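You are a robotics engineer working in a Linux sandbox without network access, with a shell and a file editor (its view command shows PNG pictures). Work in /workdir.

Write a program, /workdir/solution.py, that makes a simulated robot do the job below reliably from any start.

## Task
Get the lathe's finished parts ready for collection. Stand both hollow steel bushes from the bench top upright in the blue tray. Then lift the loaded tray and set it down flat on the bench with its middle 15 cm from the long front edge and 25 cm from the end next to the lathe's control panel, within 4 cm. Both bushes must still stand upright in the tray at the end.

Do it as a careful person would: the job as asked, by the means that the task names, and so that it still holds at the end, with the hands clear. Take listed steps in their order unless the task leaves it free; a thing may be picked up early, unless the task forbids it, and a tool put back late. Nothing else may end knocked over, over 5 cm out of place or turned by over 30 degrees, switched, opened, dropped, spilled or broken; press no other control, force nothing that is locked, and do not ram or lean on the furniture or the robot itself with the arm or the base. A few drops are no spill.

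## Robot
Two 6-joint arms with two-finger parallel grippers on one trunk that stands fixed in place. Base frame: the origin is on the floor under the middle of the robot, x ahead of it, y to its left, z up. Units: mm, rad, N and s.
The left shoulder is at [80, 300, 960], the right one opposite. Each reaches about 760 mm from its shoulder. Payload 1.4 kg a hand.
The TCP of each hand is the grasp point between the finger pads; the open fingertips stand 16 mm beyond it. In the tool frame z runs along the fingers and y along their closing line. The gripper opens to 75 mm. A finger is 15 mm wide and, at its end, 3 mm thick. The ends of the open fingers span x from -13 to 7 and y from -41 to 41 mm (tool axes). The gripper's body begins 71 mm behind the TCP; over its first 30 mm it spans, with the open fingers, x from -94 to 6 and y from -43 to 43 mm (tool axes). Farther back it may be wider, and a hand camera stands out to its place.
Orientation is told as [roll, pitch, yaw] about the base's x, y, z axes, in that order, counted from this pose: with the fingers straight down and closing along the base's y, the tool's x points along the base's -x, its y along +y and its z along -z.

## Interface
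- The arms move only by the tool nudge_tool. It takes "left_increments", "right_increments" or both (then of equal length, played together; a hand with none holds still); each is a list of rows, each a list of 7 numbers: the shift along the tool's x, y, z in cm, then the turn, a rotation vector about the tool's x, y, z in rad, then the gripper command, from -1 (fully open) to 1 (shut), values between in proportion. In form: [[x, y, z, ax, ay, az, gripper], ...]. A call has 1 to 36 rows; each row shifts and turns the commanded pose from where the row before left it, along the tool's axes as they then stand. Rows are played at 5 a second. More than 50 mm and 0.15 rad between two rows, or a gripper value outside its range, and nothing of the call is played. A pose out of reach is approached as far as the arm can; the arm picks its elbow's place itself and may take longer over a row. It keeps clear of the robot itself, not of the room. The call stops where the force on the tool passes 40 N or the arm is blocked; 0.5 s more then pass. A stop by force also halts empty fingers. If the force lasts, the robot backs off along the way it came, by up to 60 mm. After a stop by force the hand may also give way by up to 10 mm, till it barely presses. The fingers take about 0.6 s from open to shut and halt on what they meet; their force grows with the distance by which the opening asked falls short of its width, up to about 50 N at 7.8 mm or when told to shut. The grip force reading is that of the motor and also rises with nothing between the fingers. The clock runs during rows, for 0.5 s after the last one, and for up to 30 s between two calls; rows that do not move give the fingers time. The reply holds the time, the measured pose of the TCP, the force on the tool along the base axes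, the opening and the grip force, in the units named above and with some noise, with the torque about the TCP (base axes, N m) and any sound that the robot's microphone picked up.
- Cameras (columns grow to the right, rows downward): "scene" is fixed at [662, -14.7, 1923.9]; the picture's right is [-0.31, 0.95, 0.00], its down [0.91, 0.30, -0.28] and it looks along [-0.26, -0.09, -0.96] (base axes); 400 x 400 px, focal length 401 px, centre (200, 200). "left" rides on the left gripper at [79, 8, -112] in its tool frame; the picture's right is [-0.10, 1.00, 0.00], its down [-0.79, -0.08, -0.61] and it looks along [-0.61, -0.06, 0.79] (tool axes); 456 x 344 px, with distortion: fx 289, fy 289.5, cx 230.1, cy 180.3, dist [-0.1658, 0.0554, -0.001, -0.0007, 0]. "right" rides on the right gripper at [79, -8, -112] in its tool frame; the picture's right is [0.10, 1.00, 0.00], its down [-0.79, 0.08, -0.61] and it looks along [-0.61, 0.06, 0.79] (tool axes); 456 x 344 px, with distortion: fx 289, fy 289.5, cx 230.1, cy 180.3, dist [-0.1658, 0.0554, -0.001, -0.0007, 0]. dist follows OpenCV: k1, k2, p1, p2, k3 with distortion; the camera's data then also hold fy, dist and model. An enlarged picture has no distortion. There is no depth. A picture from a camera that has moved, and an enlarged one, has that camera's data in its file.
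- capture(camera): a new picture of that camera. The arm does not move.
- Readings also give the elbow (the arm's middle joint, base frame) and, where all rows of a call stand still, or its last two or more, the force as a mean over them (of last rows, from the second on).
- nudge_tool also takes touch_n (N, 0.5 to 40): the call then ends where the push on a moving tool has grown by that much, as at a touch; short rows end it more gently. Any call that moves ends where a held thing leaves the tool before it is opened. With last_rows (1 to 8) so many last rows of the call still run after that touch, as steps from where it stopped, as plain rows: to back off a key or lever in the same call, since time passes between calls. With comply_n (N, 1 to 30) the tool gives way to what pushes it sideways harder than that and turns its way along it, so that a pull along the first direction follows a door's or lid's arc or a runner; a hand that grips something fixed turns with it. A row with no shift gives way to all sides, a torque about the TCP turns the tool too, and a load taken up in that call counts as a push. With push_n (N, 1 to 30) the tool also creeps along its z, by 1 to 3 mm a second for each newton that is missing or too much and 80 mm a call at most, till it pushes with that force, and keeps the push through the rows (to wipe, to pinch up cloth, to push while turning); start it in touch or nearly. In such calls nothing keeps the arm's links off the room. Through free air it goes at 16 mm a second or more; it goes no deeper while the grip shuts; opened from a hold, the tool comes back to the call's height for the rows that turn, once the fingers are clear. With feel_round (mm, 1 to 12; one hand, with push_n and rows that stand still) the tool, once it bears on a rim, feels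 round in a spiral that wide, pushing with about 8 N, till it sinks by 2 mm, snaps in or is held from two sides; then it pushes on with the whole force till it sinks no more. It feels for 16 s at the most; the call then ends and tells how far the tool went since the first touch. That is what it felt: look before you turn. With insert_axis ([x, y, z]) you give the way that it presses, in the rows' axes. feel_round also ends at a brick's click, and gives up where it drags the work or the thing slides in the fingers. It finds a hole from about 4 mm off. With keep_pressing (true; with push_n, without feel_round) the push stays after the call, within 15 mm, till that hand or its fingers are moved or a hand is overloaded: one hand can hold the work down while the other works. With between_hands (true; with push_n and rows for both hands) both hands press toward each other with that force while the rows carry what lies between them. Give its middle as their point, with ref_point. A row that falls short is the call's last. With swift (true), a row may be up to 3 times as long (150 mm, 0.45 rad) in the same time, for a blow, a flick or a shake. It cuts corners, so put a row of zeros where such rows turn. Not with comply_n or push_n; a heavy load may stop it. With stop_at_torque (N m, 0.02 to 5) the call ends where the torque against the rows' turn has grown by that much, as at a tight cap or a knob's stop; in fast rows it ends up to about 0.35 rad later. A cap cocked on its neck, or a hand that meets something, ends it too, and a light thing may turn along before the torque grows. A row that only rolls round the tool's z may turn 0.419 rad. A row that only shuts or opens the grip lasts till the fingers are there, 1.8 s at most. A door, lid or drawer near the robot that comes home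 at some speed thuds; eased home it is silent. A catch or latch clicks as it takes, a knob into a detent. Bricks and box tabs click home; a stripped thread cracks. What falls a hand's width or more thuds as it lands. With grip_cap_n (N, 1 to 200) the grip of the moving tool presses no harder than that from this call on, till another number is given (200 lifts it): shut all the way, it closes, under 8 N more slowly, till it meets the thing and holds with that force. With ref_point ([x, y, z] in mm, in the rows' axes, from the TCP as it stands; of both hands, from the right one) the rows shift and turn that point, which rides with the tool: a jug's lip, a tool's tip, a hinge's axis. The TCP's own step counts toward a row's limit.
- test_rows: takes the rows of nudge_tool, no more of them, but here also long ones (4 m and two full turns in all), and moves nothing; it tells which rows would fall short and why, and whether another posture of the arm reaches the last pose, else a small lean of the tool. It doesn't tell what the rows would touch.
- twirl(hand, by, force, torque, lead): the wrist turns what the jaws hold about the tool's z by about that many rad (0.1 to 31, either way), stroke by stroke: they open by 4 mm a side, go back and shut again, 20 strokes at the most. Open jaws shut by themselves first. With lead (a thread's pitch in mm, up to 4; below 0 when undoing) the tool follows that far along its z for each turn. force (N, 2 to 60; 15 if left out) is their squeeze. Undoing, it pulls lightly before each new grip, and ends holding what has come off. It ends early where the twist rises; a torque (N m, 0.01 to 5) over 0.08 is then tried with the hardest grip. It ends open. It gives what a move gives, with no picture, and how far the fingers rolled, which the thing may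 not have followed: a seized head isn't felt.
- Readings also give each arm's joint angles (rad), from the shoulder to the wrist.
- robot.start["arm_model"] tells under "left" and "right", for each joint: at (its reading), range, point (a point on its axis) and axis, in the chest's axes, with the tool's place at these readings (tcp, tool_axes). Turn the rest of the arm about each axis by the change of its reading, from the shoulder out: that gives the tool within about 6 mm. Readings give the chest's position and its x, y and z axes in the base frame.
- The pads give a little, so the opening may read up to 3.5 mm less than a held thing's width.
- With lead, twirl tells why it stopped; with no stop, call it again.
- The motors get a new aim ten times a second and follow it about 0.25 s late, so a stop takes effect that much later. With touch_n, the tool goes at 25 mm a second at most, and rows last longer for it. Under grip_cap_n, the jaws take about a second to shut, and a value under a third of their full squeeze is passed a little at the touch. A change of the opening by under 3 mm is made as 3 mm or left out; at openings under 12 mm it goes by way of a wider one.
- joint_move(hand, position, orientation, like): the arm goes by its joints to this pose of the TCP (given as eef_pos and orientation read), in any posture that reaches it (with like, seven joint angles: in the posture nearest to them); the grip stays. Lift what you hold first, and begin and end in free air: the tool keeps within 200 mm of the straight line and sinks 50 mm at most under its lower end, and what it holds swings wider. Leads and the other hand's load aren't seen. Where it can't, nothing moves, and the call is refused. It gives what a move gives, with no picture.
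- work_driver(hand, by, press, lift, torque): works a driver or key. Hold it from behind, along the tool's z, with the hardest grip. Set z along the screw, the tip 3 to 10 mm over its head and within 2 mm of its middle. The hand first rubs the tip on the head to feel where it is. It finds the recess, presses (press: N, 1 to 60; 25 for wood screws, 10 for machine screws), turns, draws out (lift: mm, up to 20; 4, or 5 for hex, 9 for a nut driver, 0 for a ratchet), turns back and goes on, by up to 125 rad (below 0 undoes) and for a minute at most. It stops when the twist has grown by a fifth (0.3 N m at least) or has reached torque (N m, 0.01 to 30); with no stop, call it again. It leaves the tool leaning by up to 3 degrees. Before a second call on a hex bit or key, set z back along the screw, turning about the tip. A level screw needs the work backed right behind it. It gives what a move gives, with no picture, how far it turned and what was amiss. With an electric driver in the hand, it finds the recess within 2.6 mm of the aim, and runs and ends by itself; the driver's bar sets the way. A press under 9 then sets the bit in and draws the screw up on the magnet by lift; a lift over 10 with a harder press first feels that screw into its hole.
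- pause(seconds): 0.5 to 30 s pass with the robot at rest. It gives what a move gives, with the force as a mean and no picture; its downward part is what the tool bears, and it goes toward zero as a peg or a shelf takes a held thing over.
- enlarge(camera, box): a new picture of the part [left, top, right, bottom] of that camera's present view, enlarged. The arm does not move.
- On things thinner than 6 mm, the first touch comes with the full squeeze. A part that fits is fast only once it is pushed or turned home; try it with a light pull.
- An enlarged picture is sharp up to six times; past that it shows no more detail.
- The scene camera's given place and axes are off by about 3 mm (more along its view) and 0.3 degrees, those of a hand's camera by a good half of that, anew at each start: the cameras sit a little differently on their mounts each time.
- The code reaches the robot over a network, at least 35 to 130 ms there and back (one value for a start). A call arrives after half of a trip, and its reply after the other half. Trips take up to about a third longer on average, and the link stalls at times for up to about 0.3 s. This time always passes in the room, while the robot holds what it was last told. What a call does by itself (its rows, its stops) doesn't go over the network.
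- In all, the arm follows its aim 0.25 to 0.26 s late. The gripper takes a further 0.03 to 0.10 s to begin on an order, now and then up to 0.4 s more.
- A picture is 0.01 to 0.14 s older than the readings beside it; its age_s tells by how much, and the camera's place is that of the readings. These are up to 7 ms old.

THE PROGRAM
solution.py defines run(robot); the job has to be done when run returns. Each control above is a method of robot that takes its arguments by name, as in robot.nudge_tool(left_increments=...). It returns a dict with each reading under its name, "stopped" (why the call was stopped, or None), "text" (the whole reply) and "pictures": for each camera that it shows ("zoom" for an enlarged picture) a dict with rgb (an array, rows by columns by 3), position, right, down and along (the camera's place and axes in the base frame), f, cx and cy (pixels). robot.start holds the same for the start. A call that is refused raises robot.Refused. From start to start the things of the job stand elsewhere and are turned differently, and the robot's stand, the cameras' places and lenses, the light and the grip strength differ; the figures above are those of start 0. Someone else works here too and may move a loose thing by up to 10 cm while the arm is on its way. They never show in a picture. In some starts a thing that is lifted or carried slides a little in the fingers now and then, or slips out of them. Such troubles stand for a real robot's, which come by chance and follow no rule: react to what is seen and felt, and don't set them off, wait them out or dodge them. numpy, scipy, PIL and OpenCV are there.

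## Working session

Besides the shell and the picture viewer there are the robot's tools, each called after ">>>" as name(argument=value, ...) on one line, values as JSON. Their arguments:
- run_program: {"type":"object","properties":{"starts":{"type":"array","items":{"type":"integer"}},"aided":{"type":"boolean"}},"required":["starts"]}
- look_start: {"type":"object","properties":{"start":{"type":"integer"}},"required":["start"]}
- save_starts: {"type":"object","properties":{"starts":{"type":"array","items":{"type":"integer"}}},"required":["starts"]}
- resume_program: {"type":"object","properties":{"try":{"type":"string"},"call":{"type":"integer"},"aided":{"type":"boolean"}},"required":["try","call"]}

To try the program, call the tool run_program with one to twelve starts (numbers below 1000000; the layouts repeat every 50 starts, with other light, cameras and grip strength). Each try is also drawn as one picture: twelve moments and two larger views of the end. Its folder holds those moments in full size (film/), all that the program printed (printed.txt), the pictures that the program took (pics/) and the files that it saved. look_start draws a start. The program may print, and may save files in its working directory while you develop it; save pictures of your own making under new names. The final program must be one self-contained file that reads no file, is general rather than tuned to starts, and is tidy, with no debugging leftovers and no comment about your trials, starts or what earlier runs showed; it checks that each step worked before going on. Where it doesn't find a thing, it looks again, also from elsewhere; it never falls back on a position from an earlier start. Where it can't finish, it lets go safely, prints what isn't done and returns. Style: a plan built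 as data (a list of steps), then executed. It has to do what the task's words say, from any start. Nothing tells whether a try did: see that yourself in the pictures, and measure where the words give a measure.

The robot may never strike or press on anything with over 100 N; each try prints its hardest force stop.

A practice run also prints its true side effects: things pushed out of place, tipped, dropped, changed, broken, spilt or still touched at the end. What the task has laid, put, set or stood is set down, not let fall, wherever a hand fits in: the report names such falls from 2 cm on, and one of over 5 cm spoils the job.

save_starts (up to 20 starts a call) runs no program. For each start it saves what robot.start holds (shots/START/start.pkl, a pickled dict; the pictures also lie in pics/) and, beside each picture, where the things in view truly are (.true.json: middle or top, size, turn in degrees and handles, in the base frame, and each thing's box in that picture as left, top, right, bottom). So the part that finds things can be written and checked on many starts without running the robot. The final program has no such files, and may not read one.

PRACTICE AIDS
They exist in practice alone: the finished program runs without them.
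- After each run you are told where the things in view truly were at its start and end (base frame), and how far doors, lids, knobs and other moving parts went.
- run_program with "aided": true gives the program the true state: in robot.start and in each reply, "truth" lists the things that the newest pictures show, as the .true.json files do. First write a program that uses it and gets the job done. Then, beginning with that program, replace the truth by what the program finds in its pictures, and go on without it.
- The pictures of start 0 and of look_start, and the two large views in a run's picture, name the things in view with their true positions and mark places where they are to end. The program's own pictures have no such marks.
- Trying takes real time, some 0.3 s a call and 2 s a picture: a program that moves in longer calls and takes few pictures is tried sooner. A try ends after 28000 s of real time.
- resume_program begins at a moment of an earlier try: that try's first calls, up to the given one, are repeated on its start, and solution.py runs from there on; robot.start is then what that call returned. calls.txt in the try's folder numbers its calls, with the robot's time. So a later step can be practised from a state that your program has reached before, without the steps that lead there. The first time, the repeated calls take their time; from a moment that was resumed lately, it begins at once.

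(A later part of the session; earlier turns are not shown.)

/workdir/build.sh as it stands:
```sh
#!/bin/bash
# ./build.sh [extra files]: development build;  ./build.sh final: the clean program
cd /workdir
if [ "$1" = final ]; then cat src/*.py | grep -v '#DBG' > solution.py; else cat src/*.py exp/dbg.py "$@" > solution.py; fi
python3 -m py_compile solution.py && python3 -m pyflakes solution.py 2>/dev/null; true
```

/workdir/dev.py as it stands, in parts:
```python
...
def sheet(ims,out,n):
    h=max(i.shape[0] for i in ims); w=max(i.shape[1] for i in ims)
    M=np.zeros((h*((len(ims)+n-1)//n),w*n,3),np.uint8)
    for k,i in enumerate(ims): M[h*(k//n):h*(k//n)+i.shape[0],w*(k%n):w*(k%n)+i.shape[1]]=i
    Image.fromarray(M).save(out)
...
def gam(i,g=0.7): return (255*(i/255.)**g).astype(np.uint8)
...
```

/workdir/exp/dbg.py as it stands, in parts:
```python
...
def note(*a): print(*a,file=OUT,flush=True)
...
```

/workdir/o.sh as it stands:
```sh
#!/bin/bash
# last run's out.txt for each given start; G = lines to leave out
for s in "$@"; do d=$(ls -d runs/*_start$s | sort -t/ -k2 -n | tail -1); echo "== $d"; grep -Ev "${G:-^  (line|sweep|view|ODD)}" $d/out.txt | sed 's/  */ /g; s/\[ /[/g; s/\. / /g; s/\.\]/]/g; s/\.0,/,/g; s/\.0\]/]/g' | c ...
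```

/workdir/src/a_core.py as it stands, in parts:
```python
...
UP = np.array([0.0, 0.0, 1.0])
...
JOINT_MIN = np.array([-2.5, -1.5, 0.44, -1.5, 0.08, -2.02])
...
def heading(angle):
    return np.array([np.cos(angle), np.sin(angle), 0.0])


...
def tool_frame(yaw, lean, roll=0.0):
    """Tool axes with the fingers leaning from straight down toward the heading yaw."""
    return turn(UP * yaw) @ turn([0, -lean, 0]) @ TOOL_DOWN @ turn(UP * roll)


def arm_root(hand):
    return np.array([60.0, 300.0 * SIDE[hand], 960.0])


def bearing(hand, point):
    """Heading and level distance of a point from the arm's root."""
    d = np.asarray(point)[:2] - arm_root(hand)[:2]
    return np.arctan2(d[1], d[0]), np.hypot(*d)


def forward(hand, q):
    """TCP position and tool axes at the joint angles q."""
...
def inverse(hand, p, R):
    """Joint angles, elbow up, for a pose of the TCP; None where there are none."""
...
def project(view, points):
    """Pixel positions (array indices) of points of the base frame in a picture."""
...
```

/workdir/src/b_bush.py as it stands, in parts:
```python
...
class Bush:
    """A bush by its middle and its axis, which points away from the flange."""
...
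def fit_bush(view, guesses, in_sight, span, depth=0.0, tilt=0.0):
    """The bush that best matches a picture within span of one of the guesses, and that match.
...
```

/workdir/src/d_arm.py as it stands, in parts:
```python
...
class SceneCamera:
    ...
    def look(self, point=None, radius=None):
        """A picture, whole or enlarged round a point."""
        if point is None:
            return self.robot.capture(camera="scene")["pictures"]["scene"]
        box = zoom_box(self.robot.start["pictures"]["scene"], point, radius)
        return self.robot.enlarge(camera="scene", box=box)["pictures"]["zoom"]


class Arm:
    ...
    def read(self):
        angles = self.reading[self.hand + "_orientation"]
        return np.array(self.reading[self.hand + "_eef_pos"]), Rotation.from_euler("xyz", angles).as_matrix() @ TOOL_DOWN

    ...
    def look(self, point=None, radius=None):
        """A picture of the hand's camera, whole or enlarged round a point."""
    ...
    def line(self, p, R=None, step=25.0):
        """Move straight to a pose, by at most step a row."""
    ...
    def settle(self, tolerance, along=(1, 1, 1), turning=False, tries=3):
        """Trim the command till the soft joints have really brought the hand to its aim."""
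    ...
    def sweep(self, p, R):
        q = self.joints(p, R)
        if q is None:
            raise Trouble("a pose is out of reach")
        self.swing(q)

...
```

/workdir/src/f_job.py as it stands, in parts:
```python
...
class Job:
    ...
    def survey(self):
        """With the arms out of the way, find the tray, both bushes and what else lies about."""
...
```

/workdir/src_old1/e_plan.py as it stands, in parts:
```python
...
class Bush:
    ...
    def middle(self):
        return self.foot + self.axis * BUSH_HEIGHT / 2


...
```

```bash
cd /workdir && G='^  [^X]|^ODD|^STEP|^PLAN' ./o.sh 231 | cut -c1-150
```

```text
== runs/024_start231
PULL r 775 cost 75.7 beyond 0 lean 80 [-15.6 3.6 -0 ] press 14 sink 35
 X hover tip [0.7 10.4 34 ] F [13.1 -3 -2.9] dq [0.2 -1 -0.4] T=[812, 129, 900] y95.0 t0 z[880.0
 X press tip [1.2 9.9 17.7] F [3.8 -0.8 1.8] dq [-1.4 -0.1 -0.1] T=[812, 129, 900] y95.0 t0 z[880.0
 X mid tip [-1.1 10.1 22.9] F [-17.2 3.2 8.5] dq [-2.6 -0.3 -3.1] T=[812, 129, 900] y95.0 t0 z[880.0
 X end tip [-7.1 8.9 26.1] F [4.9 -1.7 5.7] dq [-3.1 -1.7 -2.1] T=[812, 129, 900] y95.0 t0 z[880.0
 X up tip [-18.4 10.2 56.2] F [1.4 -0.6 -3.3] dq [0.8 1.1 -0.9] T=[812, 129, 900] y95.0 t0 z[880.0
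PULL r 775 cost 76.4 beyond 0 lean 80 [-15.6 3.6 -0 ] press 30 sink 35
 X hover tip [-1.2 8.4 53.1] F [-17.3 2.5 1 ] dq [-0.9 1 -0.2] T=[812, 129, 900] y95.0 t0 z[880.0
 X press tip [1.6 8.5 17.1] F [1.1 -0.3 2.1] dq [0.1 -2 1.1] T=[812, 129, 900] y95.0 t0 z[880.0
 X mid tip [-0.8 6.1 29.3] F [-4.3 0.1 2.8] dq [-2.1 -0.7 -3.2] T=[812, 129, 900] y95.0 t0 z[880.0
 X end tip [-8.6 8 22.5] F [-17.6 3.6 9.6] dq [-2.5 -1.2 -2 ] T=[812, 129, 900] y95.0 t0 z[880.0
 X up tip [-16.1 8 76.9] F [-4.2 0.9 -1.2] dq [1.6 0 -0.4] T=[812, 129, 900] y95.0 t0 z[880.0
PULL r 775 cost 76.1 beyond 0 lean 80 [-15.6 3.6 -0 ] press 45 sink 35
 X hover tip [0.3 9.2 35.5] F [11.1 -2.5 -3.5] dq [2.5 -2.8 2.2] T=[812, 129, 900] y95.0 t0 z[880.0
TROUBLE a pose is out of reach
PULL r 775 cost 92.8 beyond -3 lean 80 [-15.6 3.6 -0 ] press 30 sink 50
 X hover tip [-2.2 9.2 31 ] F [7 -2.5 -0.6] dq [0.9 -2.1 1.4] T=[812, 129, 900] y95.0 t0 z[880.0
TROUBLE a pose is out of reach
PULL r 775 cost 75.8 beyond 0 lean 80 [-15.6 3.6 -0 ] press 45 sink 50
 X hover tip [-0.8 9.2 36.5] F [0.6 0.8 -1.6] dq [2.3 -1.7 0.3] T=[812, 129, 900] y95.0 t0 z[880.0
 X press tip [2.9 9.5 17.5] F [-8.7 0.4 4.2] dq [0.1 -2.9 0.1] T=[812, 129, 900] y95.0 t0 z[880.0
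 X mid tip [1.7 8.8 25.3] F [-17.6 3 10.9] dq [-3.5 -1.8 -1.2] T=[812, 129, 900] y95.0 t0 z[880.0
 X end tip [-4.1 8.9 27.7] F [-20.4 3.7 12.6] dq [-5.1 -2.1 0.4] T=[812, 129, 900] y95.0 t0 z[880.0
 X up tip [-15.8 10.9 79.8] F [2.1 -0.5 -2.2] dq [2 -1 0.1] T=[812, 129, 900] y95.0 t0 z[880.0
PULL r 775 cost 83.7 beyond 0 lean 84 [-15.6 3.6 -0 ] press 30 sink 35
TROUBLE stopped in row 11 (left hand): the arm was blocked; the commanded pose is now the measured one
PULL r 775 cost 74.9 beyond 0 lean 78 [-15.6 3.6 -0 ] press 45 sink 35
 X hover tip [0.9 9 33.3] F [-5.8 1.7 1.3] dq [-0.5 -0.7 0.4] T=[812, 129, 900] y95.0 t0 z[880.0
TROUBLE a pose is out of reach
PULL r 775 cost 92.8 beyond -3 lean 80 [-15.6 3.6 -0 ] press 45 sink 20
 X hover tip [-2.9 10 65.1] F [-16.3 3.1 3 ] dq [-1.9 1.2 -1.7] T=[812, 129, 900] y95.0 t0 z[880.0
TROUBLE a pose is out of reach
FINAL tray [507.3 -12.2 880 ] goal [533.9 245.3 880 ] [(array([413 , -211.5, 900 ]), np.True_), (array([815.5, 126.5, 900 ]), np.True_)] t 257.6 8.8
FINAL true miss [-26 -260] goal error [3.9 -4.7]
```

```bash
cd /workdir && grep -n "view\|  X\|PULL" runs/024_start231/out.txt | head -14 | cut -c1-60; python3 - <<'E'
import pickle,numpy as np,cv2
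ims=[]
for i in (3,4,5,6,7,8):
    h,pose,v,T,w=pickle.load(open('runs/024_start231/view%02d.pkl'%i,'rb'))
    ims.append(cv2.resize(v['rgb'],(456,344)))
im=np.vstack([np.hstack(ims[:3]),np.hstack(ims[3:])])
cv2.imwrite('v.png',np.clip((im/255.)**0.6*255,0,255).astype(np.uint8)[...,::-1])
E
```

```text
18:  view 1
23:  view 2
29:  view 3
32:PULL r 775 cost 75.7 beyond 0 lean 80 [-15.6   3.6  -0. ]
34:  view 4
35:  X hover tip [ 0.7 10.4 34. ] F [13.1 -3.  -2.9] dq [ 0.
37:  view 5
38:  X press tip [ 1.2  9.9 17.7] F [ 3.8 -0.8  1.8] dq [-1.
40:  view 6
41:  X mid tip [-1.1 10.1 22.9] F [-17.2   3.2   8.5] dq [-2
44:  view 7
45:  X end tip [-7.1  8.9 26.1] F [ 4.9 -1.7  5.7] dq [-3.1 
48:  view 8
49:  X up tip [-18.4  10.2  56.2] F [ 1.4 -0.6 -3.3] dq [ 0.
```

View /workdir/v.png

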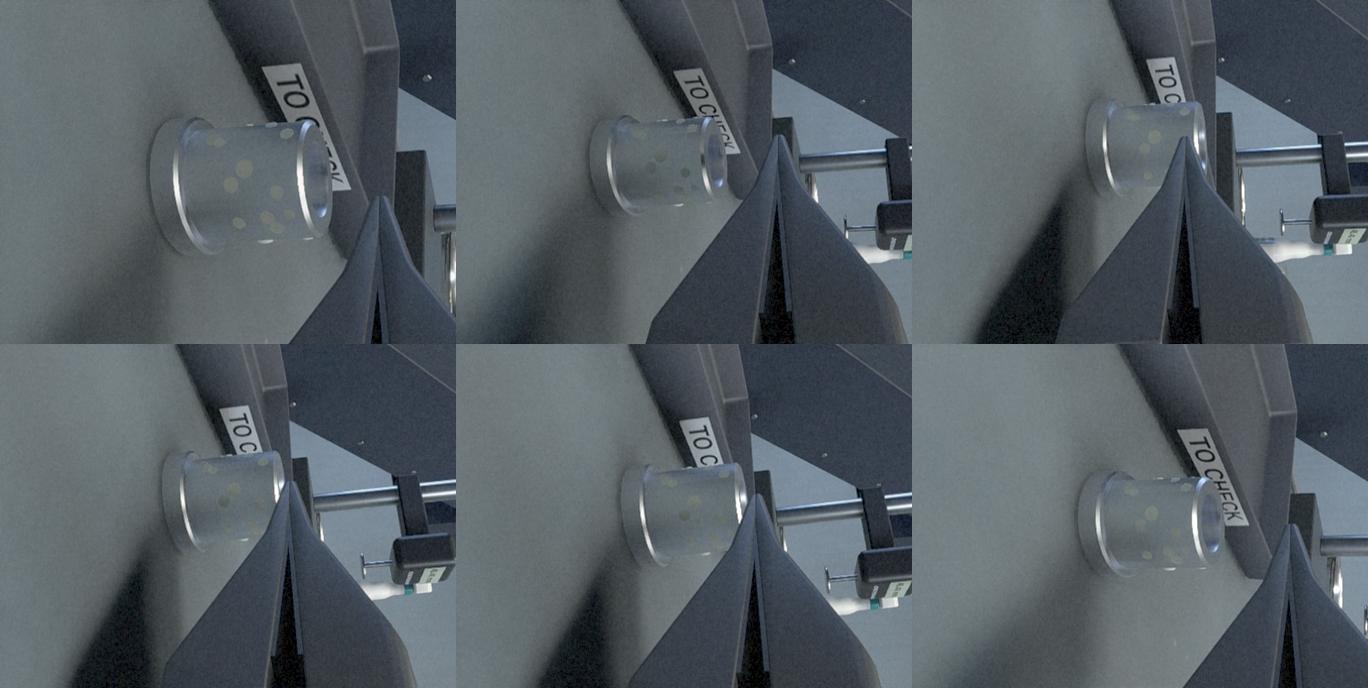

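```bash
cd /workdir && cat dev.py | head -40; cat > t14.py <<'E'
from t5 import *
import pickle
np.set_printoptions(precision=1)
run=sys.argv[1]; m=np.array([float(sys.argv[2]),float(sys.argv[3]),900.]); out=heading(bearing('left',m)[0]); F=np.array([out,np.cross(UP,out),UP]).T
for i in range(int(sys.argv[4]),int(sys.argv[5])+1):
    h,(p,R),v,T,w=pickle.load(open('runs/%s/view%02d.pkl'%(run,i),'rb'))
    b,match=fit_bush(v,[Bush(m)],lambda e,P:np.ones(len(P),bool),30,40,0.08)
    print(i,'believed tip',(p+16*R[:,2]-m)@F,'seen tip',(p+16*R[:,2]-b.middle)@F,'axis',np.degrees(b.axis@F)[:2],'%.2f'%match,'dist %.0f'%np.linalg.norm(v['position']-b.middle), 'f %.0f'%v['f'])
E
python3 t14.py 024_start231 815.5 126.5 1 16; grep "line\|view\|learn" runs/024_start231/out.txt | head -28 | cut -c1-150
```

```text
import pickle,json,numpy as np,cv2
from PIL import Image,ImageDraw
def start(s): return pickle.load(open(f'shots/{s}/start.pkl','rb'))
def truth(s):
    d={}
    for c in ('scene','left','right'):
        for a in json.load(open(f'shots/{s}/pics/000_{c}.true.json'))['things']:
            if a['name']=='finished parts tray' and 'top' in a: continue
            d.setdefault(a['name'],a)
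    return d
def proj(p,P):
    d=np.asarray(P,float)-p['position']
    z=d@p['along']; x=d@p['right']/z; y=d@p['down']/z
    if 'dist' in p:
        k1,k2,p1,p2,k3=p['dist']; r=x*x+y*y; g=1+k1*r+k2*r*r+k3*r**3
        x,y=x*g+2*p1*x*y+p2*(r+2*x*x), y*g+p1*(r+2*y*y)+2*p2*x*y
    return np.stack([p['cx']+p['f']*x,p['cy']+p.get('fy',p['f'])*y],-1)
def ortho(p,z,x0,x1,y0,y1,res):
    X,Y=np.meshgrid(np.arange(x1,x0,-res),np.arange(y1,y0,-res),indexing='ij')
    uv=proj(p,np.stack([X,Y,np.full(X.shape,z)],-1)).astype(np.float32)-0.5
    return cv2.remap(p['rgb'],uv[...,0],uv[...,1],cv2.INTER_CUBIC)
def sheet(ims,out,n):
    h=max(i.shape[0] for i in ims); w=max(i.shape[1] for i in ims)
    M=np.zeros((h*((len(ims)+n-1)//n),w*n,3),np.uint8)
    for k,i in enumerate(ims): M[h*(k//n):h*(k//n)+i.shape[0],w*(k%n):w*(k%n)+i.shape[1]]=i
    Image.fromarray(M).save(out)
def log(run): return pickle.load(open(f'runs/{run}/log.pkl','rb'))
def gam(i,g=0.7): return (255*(i/255.)**g).astype(np.uint8)
def load_src(*names):
    import glob
    g={}
    exec(''.join(open(f).read() for f in sorted(glob.glob('src/*.py')) if not names or f[4] in names),g); return g
def draw_bush(G,v,foot,lean=(0,0,0),k=1):
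    im=cv2.resize(v['rgb'],None,fx=k,fy=k,interpolation=cv2.INTER_CUBIC)
    t=v['position']-foot; P,_=G['bush_edges'](t/np.linalg.norm(t))
    for u in G['project'](v,P@G['turn'](lean).T+foot): cv2.circle(im,tuple(np.round(((u+.5)*k-.5)*16).astype(int)),14,(255,0,0),-1,cv2.LINE_AA,4)
    return im
BENCH={22:None,30:(690,-360),44:(690,-360)}
def bench_of(things):
    for a in things:
1 believed tip [-45.7  10.8  70.1] seen tip [-54.7   3.6 102.3] axis [-1.1  2.1] 0.34 dist 234 f 461
2 believed tip [-39.9   9.8  55.4] seen tip [-44.9   9.5  55.7] axis [1.1 4.4] 0.32 dist 207 f 678
3 believed tip [-26.7  10.1  47.3] seen tip [-25.7  10.4  44. ] axis [-1.1  2.4] 0.38 dist 189 f 640
4 believed tip [ 0.7 10.5 34. ] seen tip [-11.6  14.8  54.1] axis [ 0.5 -1.1] 0.28 dist 186 f 444
5 believed tip [ 1.1 10.  17.7] seen tip [-30.4  29.    8.9] axis [ 4.4 -1.1] 0.28 dist 194 f 431
6 believed tip [-1.1 10.2 22.9] seen tip [-12.6  10.1  25.6] axis [0.9 2.3] 0.23 dist 171 f 435
7 believed tip [-7.1  9.  26.1] seen tip [-13.6  10.7  28.3] axis [0.6 1.3] 0.26 dist 173 f 445
8 believed tip [-18.4  10.3  56.2] seen tip [-22.   11.2  57.3] axis [1.1 1.4] 0.33 dist 193 f 496
9 believed tip [-47.7  10.4  69.3] seen tip [-55.1   4.9 100.8] axis [3.9 2.1] 0.40 dist 233 f 461
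10 believed tip [-40.2   9.6  53.8] seen tip [-45.7   8.   55.5] axis [0.5 4.2] 0.33 dist 206 f 679
11 believed tip [-27.2   9.1  45. ] seen tip [-28.2  10.4  43. ] axis [-0.9  1.5] 0.38 dist 190 f 634
12 believed tip [-1.2  8.5 53.1] seen tip [-21.5   8.4  50.9] axis [0.8 1.7] 0.35 dist 189 f 460
13 believed tip [ 1.6  8.6 17.1] seen tip [-17.9  14.2   6.5] axis [ 3.3 -2.8] 0.30 dist 175 f 428
14 believed tip [-0.8  6.2 29.3] seen tip [-25.1  -6.1  21. ] axis [ 4.9 -3.3] 0.23 dist 169 f 430
15 believed tip [-8.6  8.1 22.5] seen tip [-14.8  10.5  24. ] axis [0.6 1. ] 0.24 dist 173 f 445
16 believed tip [-16.2   8.1  76.9] seen tip [-15.4   7.9  74.3] axis [ 3.2 -2.5] 0.40 dist 196 f 506
  view 1
  learn left [ -7.5 -10.5  26.8] [ 0.3 -2.4  0. ]
  line left [764.4 151.4 957.8] miss [ 2.   2.5 -3.6] [ 0.   0.2 -0.2] trim [0. 0. 0.] [0. 0. 0.] q3 1.13
  line left [764.4 151.4 957.8] miss [-0.2 -0.6 -0.4] [ 0.1  0.1 -0.2] trim [ 2.   2.5 -3.6] [0. 0. 0.] q3 1.11
  view 2
  learn left [-14.6 -10.   28.5] [ 1.3 -2.2 -0. ]
  line left [777.1 148.5 947.8] miss [-1.4  0.5 -4.1] [-0.1  0.8 -0.2] trim [ 2.   2.5 -3.6] [0. 0. 0.] q3 0.91
  line left [777.1 148.5 947.8] miss [-1.4 -1.2 -3.7] [-0.   0.9 -0.2] trim [ 0.6  3.  -7.7] [0. 0. 0.] q3 0.91
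  line left [777.1 148.5 947.8] miss [-0.4 -0.8 -2.1] [-0.   0.9 -0.2] trim [ -0.8   1.8 -11.4] [0. 0. 0.] q3 0.92
  view 3
  learn left [-13.  -10.6  25.6] [ 2.2 -1.7 -0. ]
  line left [803.4 142.5 939.8] miss [-0.9 -1.1  3.2] [ 0.   1.2 -0.3] trim [ -0.8   1.8 -11.4] [0. 0. 0.] q3 0.51
  view 4
  line left [803.4 142.5 911.8] miss [-1.2 -0.5 -8.3] [ 0.2  1.6 -0.2] trim [ -0.8   1.8 -11.4] [0. 0. 0.] q3 0.49
  view 5
  line left [797.2 143.9 887.3] miss [ -5.3   0.  -36.9] [1.9 5.5 0.3] trim [ -0.8   1.8 -11.4] [0. 0. 0.] q3 0.59
  view 6
  line left [787.8 146.  876.8] miss [ -8.5   1.9 -50.3] [2.1 6.2 0.4] trim [ -0.8   1.8 -11.4] [0. 0. 0.] q3 0.71
  view 7
  line left [787.8 146.  985.8] miss [ 2.1 -1.6 26.5] [ 0.1 -1.1 -0.3] trim [ -0.8   1.8 -11.4] [0. 0. 0.] q3 0.82
  view 8
  view 9
  learn left [ -5.3 -11.   25.2] [ 0.9 -1.9  0. ]
  line left [764.4 151.4 957.8] miss [ 2.2  3.1 -2.5] [-0.3  0.1  0. ] trim [0. 0. 0.] [0. 0. 0.] q3 1.15
  line left [764.4 151.4 957.8] miss [ 0.  -0.6  1.2] [-0.2 -0.1  0.1] trim [ 2.2  3.1 -2.5] [0. 0. 0.] q3 1.14
  view 10
  learn left [-12.8 -12.8  27.6] [ 2.3 -2.6 -0. ]
  line left [777.1 148.5 947.8] miss [-1.8  0.1 -5. ] [-0.4  0.9 -0.1] trim [ 2.2  3.1 -2.5] [0. 0. 0.] q3 0.92
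```

```bash
cd /workdir && cat > exp/reach.py <<'E'
def HARNESS(job):
    job.survey(); b=max(job.bench.bushes,key=lambda b:b.middle[0]); arm=job.arms[0]; az,r=bearing('left',b.middle); out=heading(az)
    arm.opening=0.; R=tool_frame(az,np.radians(80),np.pi/2); S=[]
    base=np.append(arm_root('left')[:2],945.)+np.cross(UP,out)*10
    arm.sweep(base+out*700+UP*20,R)
    for rr in (700,720,740,750,760,765,770,775,760,740,720):
        try: arm.line(base+out*rr,R,step=8); arm.settle(5,tries=1); job.scene.robot.pause(seconds=1)
        except Trouble as t: note('trouble',t); continue
        p,Rr=arm.read(); v=job.scene.look(base+out*760,70); h=arm.look(b.middle,70)
        S.append((v,h,p,Rr,arm.reading['left_joint angles'],arm.reading['left_elbow'],b.middle))
    pickle.dump(S,open('reach.pkl','wb')); raise SystemExit
E
./build.sh exp/reach.py
```

```text
(no output)
```

>>> run_program(starts=[231], aided=true)

```text
start 231: the program ran to its end; ended at 52 s after 51 calls; force stops 0; side effects: none; picture: runs/025_start231/film.png
truly, at the start (base frame, mm): turned bush middle [411.0, -210.0, 900.0], turned 123.0 degrees; finished parts tray top [504.0, -10.0, 882.0], turned -90.0 degrees; coolant-wet bush middle [812.0, 129.0, 900.0], turned 95.0 degrees; finished parts tray middle [504.0, -10.0, 894.0], turned -90.0 degrees; inspection bench top [740.0, -310.0, 880.0], turned -90.0 degrees; hex key set middle [674.0, -160.0, 894.0], turned -75.0 degrees
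truly, at the end (base frame, mm): turned bush middle [411.0, -210.0, 900.0], turned 123.0 degrees; finished parts tray top [504.0, -10.0, 882.0], turned -90.0 degrees; coolant-wet bush middle [812.0, 129.0, 900.0], turned 95.0 degrees; finished parts tray middle [504.0, -10.0, 894.0], turned -90.0 degrees; inspection bench top [740.0, -310.0, 880.0], turned -90.0 degrees; marker pen middle [674.0, -30.0, 889.0], turned -20.0 degrees; inspection tray middle [960.0, 70.0, 894.0], turned -90.0 degrees; hex key set middle [674.0, -160.0, 894.0], turned -75.0 degrees; comparator plunger middle [893.0, -170.0, 1023.0], slid to -0.0 (shut 0.0, open 7.0); length comparator middle [920.0, -170.0, 985.0], turned -90.0 degrees; calliper sliding jaw middle [1061.0, -102.0, 884.0], slid to -0.0 (shut 0.0, open 150.0); steel blank middle [482.0, -830.0, 914.0], turned -90.0 degrees
truly, parts that move: comparator plunger slides from 0 (shut) to 7 (open) mm: -0 at the start, -0 to -0 on the way, -0 at the end; calliper sliding jaw slides from 0 (shut) to 150 (open) mm: -0 at the start, -0 to -0 on the way, -0 at the end
```

```bash
cd /workdir && cat > t15.py <<'E'
from t5 import *
import pickle
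np.set_printoptions(precision=2)
S=pickle.load(open('runs/%s/reach.pkl'%sys.argv[1],'rb')); ims=[]
for v,h,p,R,q,el,m in S:
    out=heading(bearing('left',m)[0]); F=np.array([out,np.cross(UP,out),UP]).T
    b,match=fit_bush(h,[Bush(m)],lambda e,P:np.ones(len(P),bool),40,40,0.08)
    tip=p+16*R[:,2]
    print('read tip',((tip-m)@F).round(),'true-read',((m-b.middle)@F).round(),'%.2f'%match,np.delete(q,2),'fk-read',(forward('left',np.delete(q,2))[0]-p).round())
    im=gam(v['rgb'],0.6).copy(); u=project(v,tip); cv2.circle(im,tuple(int(x) for x in u),3,(255,0,0),-1); ims.append(cv2.resize(im,(300,300)))
sheet(ims,'v.png',4)
E
python3 t15.py 025_start231
```

```text
read tip [-59.  11.  42.] true-read [ -5. -11.  30.] 0.36 [ 0.29  1.    1.31 -0.57  1.63 -1.55] fk-read [-0.  0. -0.]
read tip [-39.   9.  41.] true-read [ -5. -12.  27.] 0.34 [ 0.29  1.08  1.15 -0.49  1.63 -1.55] fk-read [-0.  1.  0.]
read tip [-20.   9.  44.] true-read [ -6. -11.  25.] 0.35 [ 0.29  1.17  0.95 -0.39  1.63 -1.56] fk-read [-0.  0. -0.]
read tip [-9.  9. 44.] true-read [ -9. -10.  26.] 0.33 [ 0.28  1.24  0.82 -0.32  1.63 -1.56] fk-read [ 0.  1. -0.]
read tip [-0. 10. 40.] true-read [-12.  -9.  26.] 0.33 [ 0.28  1.31  0.69 -0.26  1.63 -1.56] fk-read [-0.  1.  0.]
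read tip [ 6. 10. 39.] true-read [-16.  -9.  26.] 0.34 [ 0.28  1.37  0.57 -0.21  1.63 -1.56] fk-read [ 0.  0. -0.]
read tip [ 2. 11. 29.] true-read [-13. -11.  22.] 0.33 [ 0.28  1.35  0.61 -0.19  1.63 -1.56] fk-read [-0.  0.  0.]
read tip [-19.  11.  44.] true-read [-8. -8. 26.] 0.31 [ 0.28  1.17  0.92 -0.34  1.63 -1.56] fk-read [0. 0. 1.]
read tip [-39.  11.  43.] true-read [-5. -8. 28.] 0.37 [ 0.28  1.07  1.12 -0.43  1.63 -1.56] fk-read [-0.  0. -0.]
```

View /workdir/v.png

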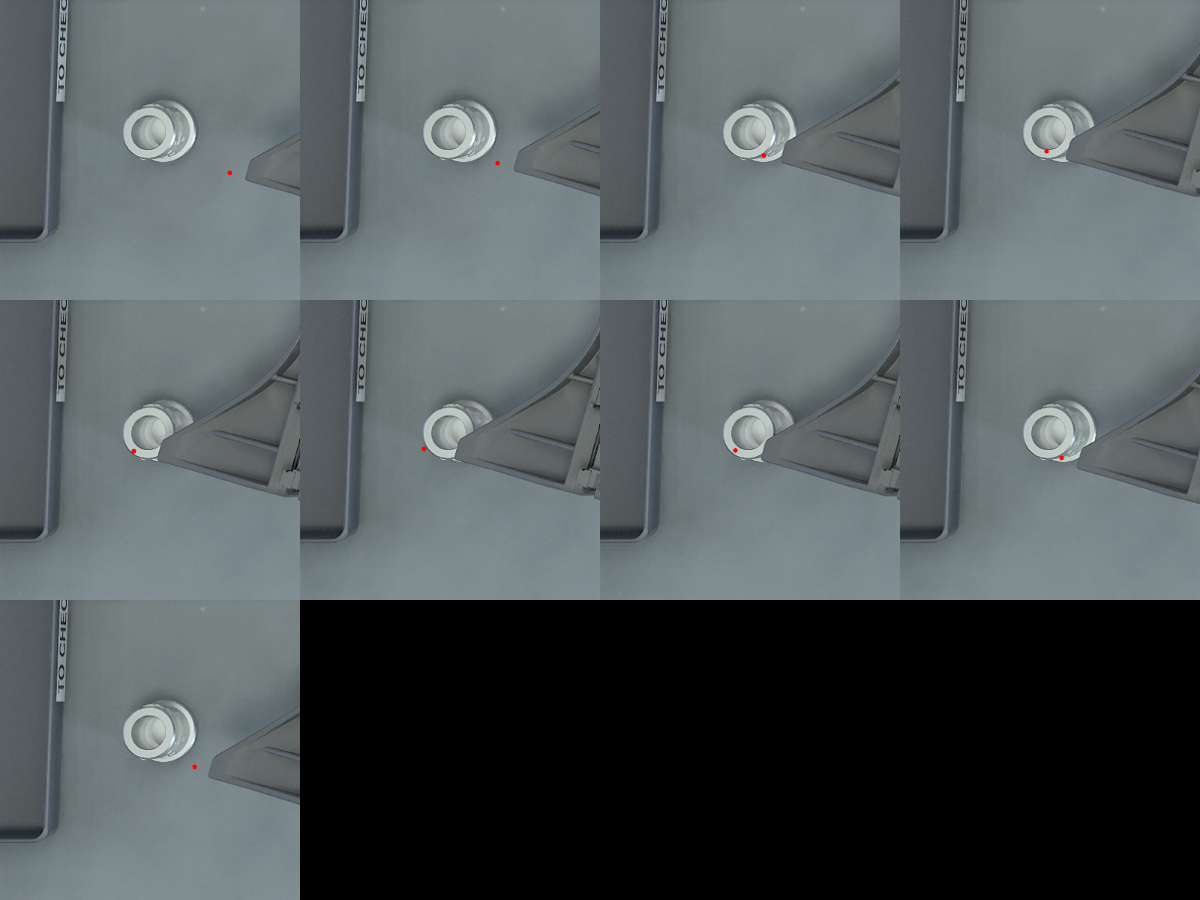

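```bash
cd /workdir && cat > exp/reach.py <<'E'
def HARNESS(job):
    job.survey(); b=max(job.bench.bushes,key=lambda b:b.middle[0]); arm=job.arms[0]; az,r=bearing('left',b.middle); out=heading(az)
    arm.opening=0.; S=[]; JOINT_MIN[2]=0.25
    base=np.append(arm_root('left')[:2],955.)+np.cross(UP,out)*10
    for yaw in (0,0.24):
        R=tool_frame(az-yaw,np.radians(82),np.pi/2)
        arm.sweep(base+out*700+UP*20,R)
        for q2 in (1.1,0.8,0.65,0.55,0.45,0.36):
            rr=min(np.arange(700,800,0.1),key=lambda x:abs((lambda q:9 if q is None else q[2])(inverse('left',base+out*x,R))-q2))
            try: arm.line(base+out*rr,R,step=8); job.scene.robot.pause(seconds=1)
            except Trouble as t: note('trouble',t); continue
            p,Rr=arm.read(); v=job.scene.look(base+out*760,70); h=arm.look(b.middle,70)
            S.append((v,h,p,Rr,arm.reading['left_joint angles'],arm.reading['left_elbow'],b.middle))
    pickle.dump(S,open('reach.pkl','wb')); raise SystemExit
E
./build.sh exp/reach.py
```

```text
(no output)
```

>>> run_program(starts=[231,239,243], aided=true)

```text
start 231: the program crashed; ended at 40 s after 35 calls; force stops 0; side effects: none; picture: runs/026_start231/film.png
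truly, at the start (base frame, mm): turned bush middle [411.0, -210.0, 900.0], turned 123.0 degrees; finished parts tray top [504.0, -10.0, 882.0], turned -90.0 degrees; coolant-wet bush middle [812.0, 129.0, 900.0], turned 95.0 degrees; finished parts tray middle [504.0, -10.0, 894.0], turned -90.0 degrees; inspection bench top [740.0, -310.0, 880.0], turned -90.0 degrees; hex key set middle [674.0, -160.0, 894.0], turned -75.0 degrees
truly, at the end (base frame, mm): turned bush middle [411.0, -210.0, 900.0], turned 123.0 degrees; finished parts tray top [504.0, -10.0, 882.0], turned -90.0 degrees; coolant-wet bush middle [812.0, 129.0, 900.0], turned 95.0 degrees; finished parts tray middle [504.0, -10.0, 894.0], turned -90.0 degrees; inspection bench top [740.0, -310.0, 880.0], turned -90.0 degrees; marker pen middle [674.0, -30.0, 889.0], turned -20.0 degrees; hex key set middle [674.0, -160.0, 894.0], turned -75.0 degrees; inspection tray middle [960.0, 70.0, 894.0], turned -90.0 degrees; steel blank middle [482.0, -830.0, 914.0], turned -90.0 degrees; comparator plunger middle [893.0, -170.0, 1023.0], slid to -0.0 (shut 0.0, open 7.0)
truly, parts that move: comparator plunger slides from 0 (shut) to 7 (open) mm: -0 at the start, -0 to -0 on the way, -0 at the end; calliper sliding jaw slides from 0 (shut) to 150 (open) mm: -0 at the start, -0 to -0 on the way, -0 at the end
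Traceback (most recent call last):
  File "solution.py", line 1386, in run
    HARNESS(job)  #DBG
    ~~~~~~~^^^^^
  File "solution.py", line 1461, in HARNESS
    arm.sweep(base+out*700+UP*20,R)
    ~~~~~~~~~^^^^^^^^^^^^^^^^^^^^^^
  File "solution.py", line 663, in sweep
    self.swing(q)
    ~~~~~~~~~~^^^
  File "solution.py", line 656, in swing
    self.play(poses)
    ~~~~~~~~~^^^^^^^
  File "solution.py", line 588, in play
    raise Trouble(self.reading["stopped"] or "a pose was out of reach")
<run_path>.Trouble: stopped in row 3 (left hand): the arm was blocked; the commanded pose is now the measured one

start 239: the program ran to its end; ended at 59 s after 59 calls; force stops 0; side effects: none; picture: runs/026_start239/film.png
truly, at the start (base frame, mm): turned bush middle [834.0, -219.0, 900.0], turned 57.0 degrees; finished parts tray top [614.0, -107.0, 882.0], turned -45.0 degrees; coolant-wet bush middle [701.0, 225.0, 900.0], turned 40.0 degrees; finished parts tray middle [614.0, -107.0, 894.0], turned -45.0 degrees; inspection bench top [1025.0, -120.0, 880.0], turned -45.0 degrees
truly, at the end (base frame, mm): turned bush middle [834.0, -219.0, 900.0], turned 57.0 degrees; coolant-wet bush middle [701.0, 225.0, 900.0], turned 40.0 degrees; finished parts tray middle [614.0, -107.0, 894.0], turned -45.0 degrees; inspection bench top [1025.0, -120.0, 880.0], turned -45.0 degrees; hex key set middle [840.0, -93.0, 894.0], turned -30.0 degrees; marker pen middle [748.0, -1.0, 889.0], turned 25.0 degrees; comparator plunger middle [1034.0, 87.0, 1023.0], slid to -0.0 (shut 0.0, open 7.0); parts scale middle [1110.0, -148.0, 889.0], turned -45.0 degrees; length comparator middle [1054.0, 106.0, 985.0], turned -45.0 degrees
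truly, parts that move: comparator plunger slides from 0 (shut) to 7 (open) mm: -0 at the start, -0 to -0 on the way, -0 at the end

start 243: the program ran to its end; ended at 58 s after 59 calls; force stops 0; side effects: none; picture: runs/026_start243/film.png
truly, at the start (base frame, mm): turned bush middle [558.0, -225.0, 900.0], turned 107.0 degrees; finished parts tray top [584.0, -10.0, 882.0], turned -90.0 degrees; coolant-wet bush middle [824.0, 163.0, 900.0], turned -162.0 degrees; finished parts tray middle [584.0, -10.0, 894.0], turned -90.0 degrees; inspection bench top [840.0, -310.0, 880.0], turned -90.0 degrees; hex key set middle [754.0, -160.0, 894.0], turned -75.0 degrees; marker pen middle [754.0, -30.0, 889.0], turned -20.0 degrees
truly, at the end (base frame, mm): turned bush middle [558.0, -225.0, 900.0], turned 107.0 degrees; finished parts tray top [584.0, -10.0, 882.0], turned -90.0 degrees; coolant-wet bush middle [824.0, 163.0, 900.0], turned -162.0 degrees; finished parts tray middle [584.0, -10.0, 894.0], turned -90.0 degrees; inspection bench top [840.0, -310.0, 880.0], turned -90.0 degrees; marker pen middle [754.0, -30.0, 889.0], turned -20.0 degrees; inspection tray middle [1060.0, 70.0, 894.0], turned -90.0 degrees; hex key set middle [754.0, -160.0, 894.0], turned -75.0 degrees; comparator plunger middle [993.0, -170.0, 1023.0], slid to -0.0 (shut 0.0, open 7.0); length comparator middle [1020.0, -170.0, 985.0], turned -90.0 degrees
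truly, parts that move: comparator plunger slides from 0 (shut) to 7 (open) mm: -0 at the start, -0 to -0 on the way, -0 at the end
```

```bash
cd /workdir && for s in 243 239 231; do echo $s; python3 t15.py 026_start$s | sed 's/fk-read.*//'; done
```

```text
243
read tip [-44.   9.  60.] true-read [ 0. -2. 14.] 0.40 [ 0.23  1.08  1.11 -0.48  1.63 -1.55] 
read tip [-17.   9.  60.] true-read [-1. -2. 12.] 0.42 [ 0.23  1.23  0.81 -0.34  1.63 -1.55] 
read tip [-7.  8. 60.] true-read [-5. -0. 13.] 0.46 [ 0.23  1.3   0.65 -0.25  1.63 -1.55] 
read tip [-1.  8. 63.] true-read [-3. -3. 11.] 0.46 [ 0.23  1.36  0.53 -0.19  1.63 -1.55] 
read tip [ 1.  8. 54.] true-read [-6. -3. 10.] 0.42 [ 0.23  1.42  0.42 -0.13  1.63 -1.55] 
read tip [ 2.  8. 36.] true-read [-13.  -1.  11.] 0.37 [ 0.23  1.48  0.34 -0.07  1.63 -1.55] 
read tip [-39.   4.  56.] true-read [-3. -0. 16.] 0.41 [ 0.16  1.08  1.12 -0.49  1.32 -1.59] 
read tip [-9.  5. 60.] true-read [-4.  1. 14.] 0.48 [ 0.16  1.23  0.8  -0.33  1.32 -1.59] 
read tip [-1.  4. 61.] true-read [-3. -2. 12.] 0.46 [ 0.16  1.3   0.66 -0.26  1.32 -1.59] 
read tip [ 4.  5. 62.] true-read [-4. -1. 12.] 0.47 [ 0.16  1.35  0.55 -0.21  1.32 -1.59] 
read tip [ 8.  5. 56.] true-read [-8. -2. 11.] 0.46 [ 0.16  1.41  0.43 -0.14  1.32 -1.59] 
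read tip [ 9.  5. 39.] true-read [-12.  -3.  10.] 0.42 [ 0.16  1.48  0.34 -0.08  1.32 -1.59] 
239
read tip [-197.    6.   60.] true-read [ 0.  1. -3.] 0.41 [ 0.65  1.07  1.12 -0.5   1.63 -1.55] 
read tip [-169.    8.   61.] true-read [-39.  14. -26.] 0.36 [ 0.65  1.22  0.82 -0.35  1.63 -1.55] 
read tip [-160.    8.   61.] true-read [-55.  18. -25.] 0.37 [ 0.65  1.3   0.67 -0.27  1.63 -1.55] 
read tip [-155.    9.   61.] true-read [-0.  2. -4.] 0.42 [ 0.65  1.34  0.58 -0.22  1.63 -1.55] 
read tip [-151.    9.   60.] true-read [ 1.  2. -4.] 0.38 [ 0.65  1.4   0.46 -0.17  1.63 -1.55] 
read tip [-149.    8.   61.] true-read [ 1.  2. -4.] 0.41 [ 0.65  1.44  0.37 -0.12  1.63 -1.55] 
read tip [-190.    5.   61.] true-read [ 0.  2. -3.] 0.39 [ 0.58  1.07  1.11 -0.48  1.33 -1.6 ] 
read tip [-163.    5.   61.] true-read [ 1.  2. -3.] 0.40 [ 0.58  1.22  0.82 -0.34  1.33 -1.6 ] 
read tip [-153.    6.   62.] true-read [ 1.  3. -4.] 0.40 [ 0.58  1.3   0.67 -0.26  1.33 -1.6 ] 
read tip [-149.    6.   61.] true-read [-0.  3. -3.] 0.42 [ 0.58  1.34  0.58 -0.22  1.33 -1.6 ] 
read tip [-145.    5.   60.] true-read [ 0.  3. -3.] 0.40 [ 0.58  1.4   0.46 -0.16  1.33 -1.6 ] 
read tip [-143.    6.   61.] true-read [ 2.  2. -4.] 0.41 [ 0.58  1.44  0.39 -0.12  1.33 -1.6 ] 
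231Traceback (most recent call last):
  File "/workdir/t15.py", line 4, in <module>
    S=pickle.load(open('runs/%s/reach.pkl'%sys.argv[1],'rb')); ims=[]
                  ~~~~^^^^^^^^^^^^^^^^^^^^^^^^^^^^^^^^^^^^^^
FileNotFoundError: [Errno 2] No such file or directory: 'runs/026_start231/reach.pkl'
```

```bash
cd /workdir && for d in runs/02[03]_* runs/01[4-9]_*; do grep -B1 -m1 "^PULL" $d/out.txt | tr '\n' ' ' | sed 's/  */ /g' | cut -c1-100 | sed "s|^|${d#runs/} |"; [ -n "$(grep -m1 '^PULL' $d/out.txt)" ] && echo; done | grep .
```

```text
020_start204  learn left [ 8.9 19.4 -18.3] [-1. 2.9 -0. ] PULL r 721 cost 9.7 beyond 24 lean 64 [-56.8 19.3 -0. ]
020_start208  learn left [ 2. 0. -2.] [ 2.4 -1.4 -0. ] PULL r 770 cost 38.8 beyond 21 lean 80 [-31.5 3.8 -0. ] [ 
020_start213  learn left [ 3.2 9.3 -13.6] [-0.6 1.1 -0. ] PULL r 757 cost 31.1 beyond 21 lean 72 [-26. 54.1 -0. ]
020_start223  learn left [ 5.2 -1.5 -3.9] [1. 0.5 0. ] PULL r 749 cost 19.6 beyond 24 lean 70 [-57.8 16. -0. ] [ 
020_start229  learn left [-1.4 -5.3 -0.8] [ 0.6 -0.6 0. ] PULL r 713 cost 8.9 beyond 24 lean 64 [-59.1 10.6 -0. ]
020_start231  learn left [-14. -11.5 18.6] [ 2.1 -1.5 -0. ] PULL r 775 cost 106.5 beyond 3 lean 82 [-15.6 3.6 -0.
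020_start235  learn left [ 1.1 -2.3 0.5] [-0.5 0.1 0. ] PULL r 696 cost 5.0 beyond 24 lean 60 [-58.3 14.3 -0. ] [
020_start239  learn right [ 12.1 -0.8 -13.8] [ 1.8 2.3 -0. ] PULL r 784 cost 44.9 beyond 21 lean 80 [-25.7 -18.6 
020_start243  learn left [-4.2 1.6 14.9] [ 1.7 0. -0. ] PULL r 784 cost 90.5 beyond 6 lean 84 [-15.8 2.8 -0. ] [ 
023_start213  learn left [ 3.6 9.8 -14. ] [-0.6 0.8 0. ] PULL r 757 cost -3.0 beyond 21 lean 72 [-35. 48.8 -0. ] 
023_start216  learn left [5.3 4.4 1.5] [ 1.2 -0.1 -0. ] PULL r 704 cost -13.5 beyond 24 lean 62 [-56.5 20.3 -0. ]
023_start220  learn left [-1.3 13.2 -7.7] [-1.2 0.7 -0. ] PULL r 729 cost -11.1 beyond 24 lean 68 [-56.3 20.7 -0.
023_start221  learn left [ -2.2 4.7 -24.8] [0.5 3.6 0. ] PULL r 721 cost -11.3 beyond 24 lean 66 [-59.9 4.1 -0. ]
023_start223  learn left [ 5. -1.6 -3.5] [-0.6 1.5 -0. ] PULL r 742 cost -10.1 beyond 24 lean 68 [-58.8 11.8 -0. 
023_start224  learn left [-7.3 5.3 -3.7] [2.6 0.3 0. ] PULL r 709 cost -12.0 beyond 24 lean 64 [-58.4 13.6 -0. ] 
023_start226  learn left [ 8.5 9.1 -17.9] [-4. 1.5 0. ] PULL r 730 cost -11.9 beyond 24 lean 66 [-58.3 14.1 -0. ]
023_start230  learn left [-2.6 5.2 6.9] [-1.9 -0.1 0. ] PULL r 718 cost -12.3 beyond 24 lean 66 [-57.1 18.3 -0. ]
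023_start231  learn left [-12.9 -12.1 26.7] [ 2.4 -1.6 -0. ] PULL r 775 cost 75.6 beyond 0 lean 80 [-15.6 3.6 -0.
023_start232  learn left [ 11.9 3.5 -21.4] [1.8 4.5 0. ] PULL r 733 cost -12.3 beyond 24 lean 64 [-59.2 9.7 -0. ]
023_start241  learn right [-26. 7.7 5.5] [-2.6 -1.8 0. ] PULL r 688 cost -12.3 beyond 24 lean 66 [-54.3 -25.4 -0.
016_start20  learn left [ -1.9 4.8 -10.2] [-2.2 1.9 -0. ] PULL r 729 cost 3.2 beyond 24 lean 68 [-102.9 38.8 -0.
017_start20  learn left [ -2. 5.3 -10.8] [-1.9 1.1 0. ] PULL r 730 cost 13.3 beyond 24 lean 68 [-56.2 21.1 -0. ]
017_start39  learn right [ 3.4 0.9 -11.6] [4.9 5.2 0. ] PULL r 775 cost 36.1 beyond 21 lean 78 [-41.6 -43.2 -0. 
017_start43  learn left [-11.3 -0.9 11.4] [ 0.6 -1.6 0. ] PULL r 778 cost 95.5 beyond 3 lean 82 [-15.8 2.7 -0. ]
018_start43  learn left [-9.7 0.5 14.6] [-0.5 1.4 0. ] PULL r 778 cost 81.5 beyond 6 lean 80 [-15.8 2.7 -0. ] [ 
```

```bash
cd /workdir && cat firsts.py; for l in 8 13 31 39 43 17 11 36; do for d in runs/0*_start*; do s=${d##*start}; [ $((s%50)) = $l ] && echo "${d#runs/} $(grep -m1 -h 'learn left' $d/out.txt 2>/dev/null) $(grep -m1 -h 'learn right' $d/out.txt 2>/dev/null)" | sed 's/  */ /g' | grep learn; done; echo; done
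```

```text
import re,sys,numpy as np
for d in sys.argv[1:]:
    L=open(d+'/out.txt').read().split('\n'); out=[]; seq=[]
    def flush(kind):
        if seq: out.append(kind+' '+' '.join(seq))
        seq.clear()
    for l in L:
        if l.startswith('  learn'):
            m=re.findall(r'\[(.*?)\]',l); seq[:]=[l.split()[1][0],'[%s]'%' '.join('%.0f'%float(x) for x in m[0].split()),'(%s)'%' '.join('%.0f'%float(x) for x in m[1].split())]
        if l.startswith('PULL'): flush('P')
        if l.startswith('  grip 0'): flush('G')
        if l.startswith('  wanted'): flush('L')
    P=[o for o in out if o[0]=='P']
    print(d[14:],' | '.join(P[:1]+P[-1:]+[o for o in out if o[0]!='P'][:6]))
020_start208 learn left [ 1.6 1.1 -1.8] [ 0.9 -0.9 0. ] learn right [-0.5 -0.5 -8.9] [0.3 0.8 0. ]

020_start213 learn left [ 0.8 6.2 -12.6] [-0.2 0.8 0. ] learn right [-0.5 -0.5 -2.4] [ 0.2 -0.5 0. ]
023_start213 learn left [ 2.4 5.8 -13.9] [-0.2 0.3 0. ] learn right [-1. -2.1 -0.5] [ 0.2 -0.8 0. ]

020_start231 learn left [ -6.8 -10. 20. ] [ 0.6 -1.9 0. ] 
021_start231 learn left [-10.42 -7.33 29.59] [ 0.92 -1.56 0. ] 
023_start231 learn left [ -9.7 -10. 29. ] [ 0.6 -1.4 0. ] 
024_start231 learn left [ -7.5 -10.5 26.8] [ 0.3 -2.4 0. ] 

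017_start39 learn left [-4.9 -2.7 -0. ] [-0.1 0.6 0. ] learn right [ 0.4 3.2 -14.6] [0.1 0.6 0. ]
020_start239 learn left [3.6 4.2 0.2] [-0. 0.3 0. ] learn right [ 11.2 1. -14.8] [0.3 0.2 0. ]

016_start43 learn left [-4.6 -1.1 14.2] [2. 0.7 0. ] learn right [-5. 2.9 -5.4] [ 4. -0.2 0. ]
017_start43 learn left [-4.6 0.9 15.8] [-0.2 1.4 0. ] 
018_start43 learn left [-6.1 4.7 15. ] [-2.5 0.7 0. ] 
020_start243 learn left [-0.3 -1.7 13.1] [ 0. -0.9 0. ] learn right [ 6.5 2. -4.4] [ 1.6 -0.1 0. ]

019_start17 learn left [11. -4. 3.9] [-0.8 -1.3 0. ] learn right [ 2.8 -6.7 -4.2] [ 0.2 -0. 0. ]
022_start317 learn left [ -3.7 -12.9 6.7] [-0.7 -1.2 0. ] learn right [ 1.7 8.1 -4.8] [0.2 0. 0. ]

019_start11 learn left [ -7.4 9.8 -15.6] [0.8 1.9 0. ] learn right [ 1. 3.1 12.2] [ 0.2 -1. 0. ]
022_start311 learn left [ -8.3 7. -16.7] [0.8 1.6 0. ] learn right [ 0.7 -3.2 13.6] [ 0.4 -1.1 0. ]

019_start36 learn left [-2.5 -1.1 -2.3] [ 1.9 -0.5 0. ] learn right [ 0.6 -5. -11.2] [-0.9 0.6 0. ]
022_start336 learn left [-5.6 5.2 -4.7] [ 1.8 -0.3 0. ] learn right [ -2.9 -1.6 -11.3] [-0.9 0.7 0. ]
```

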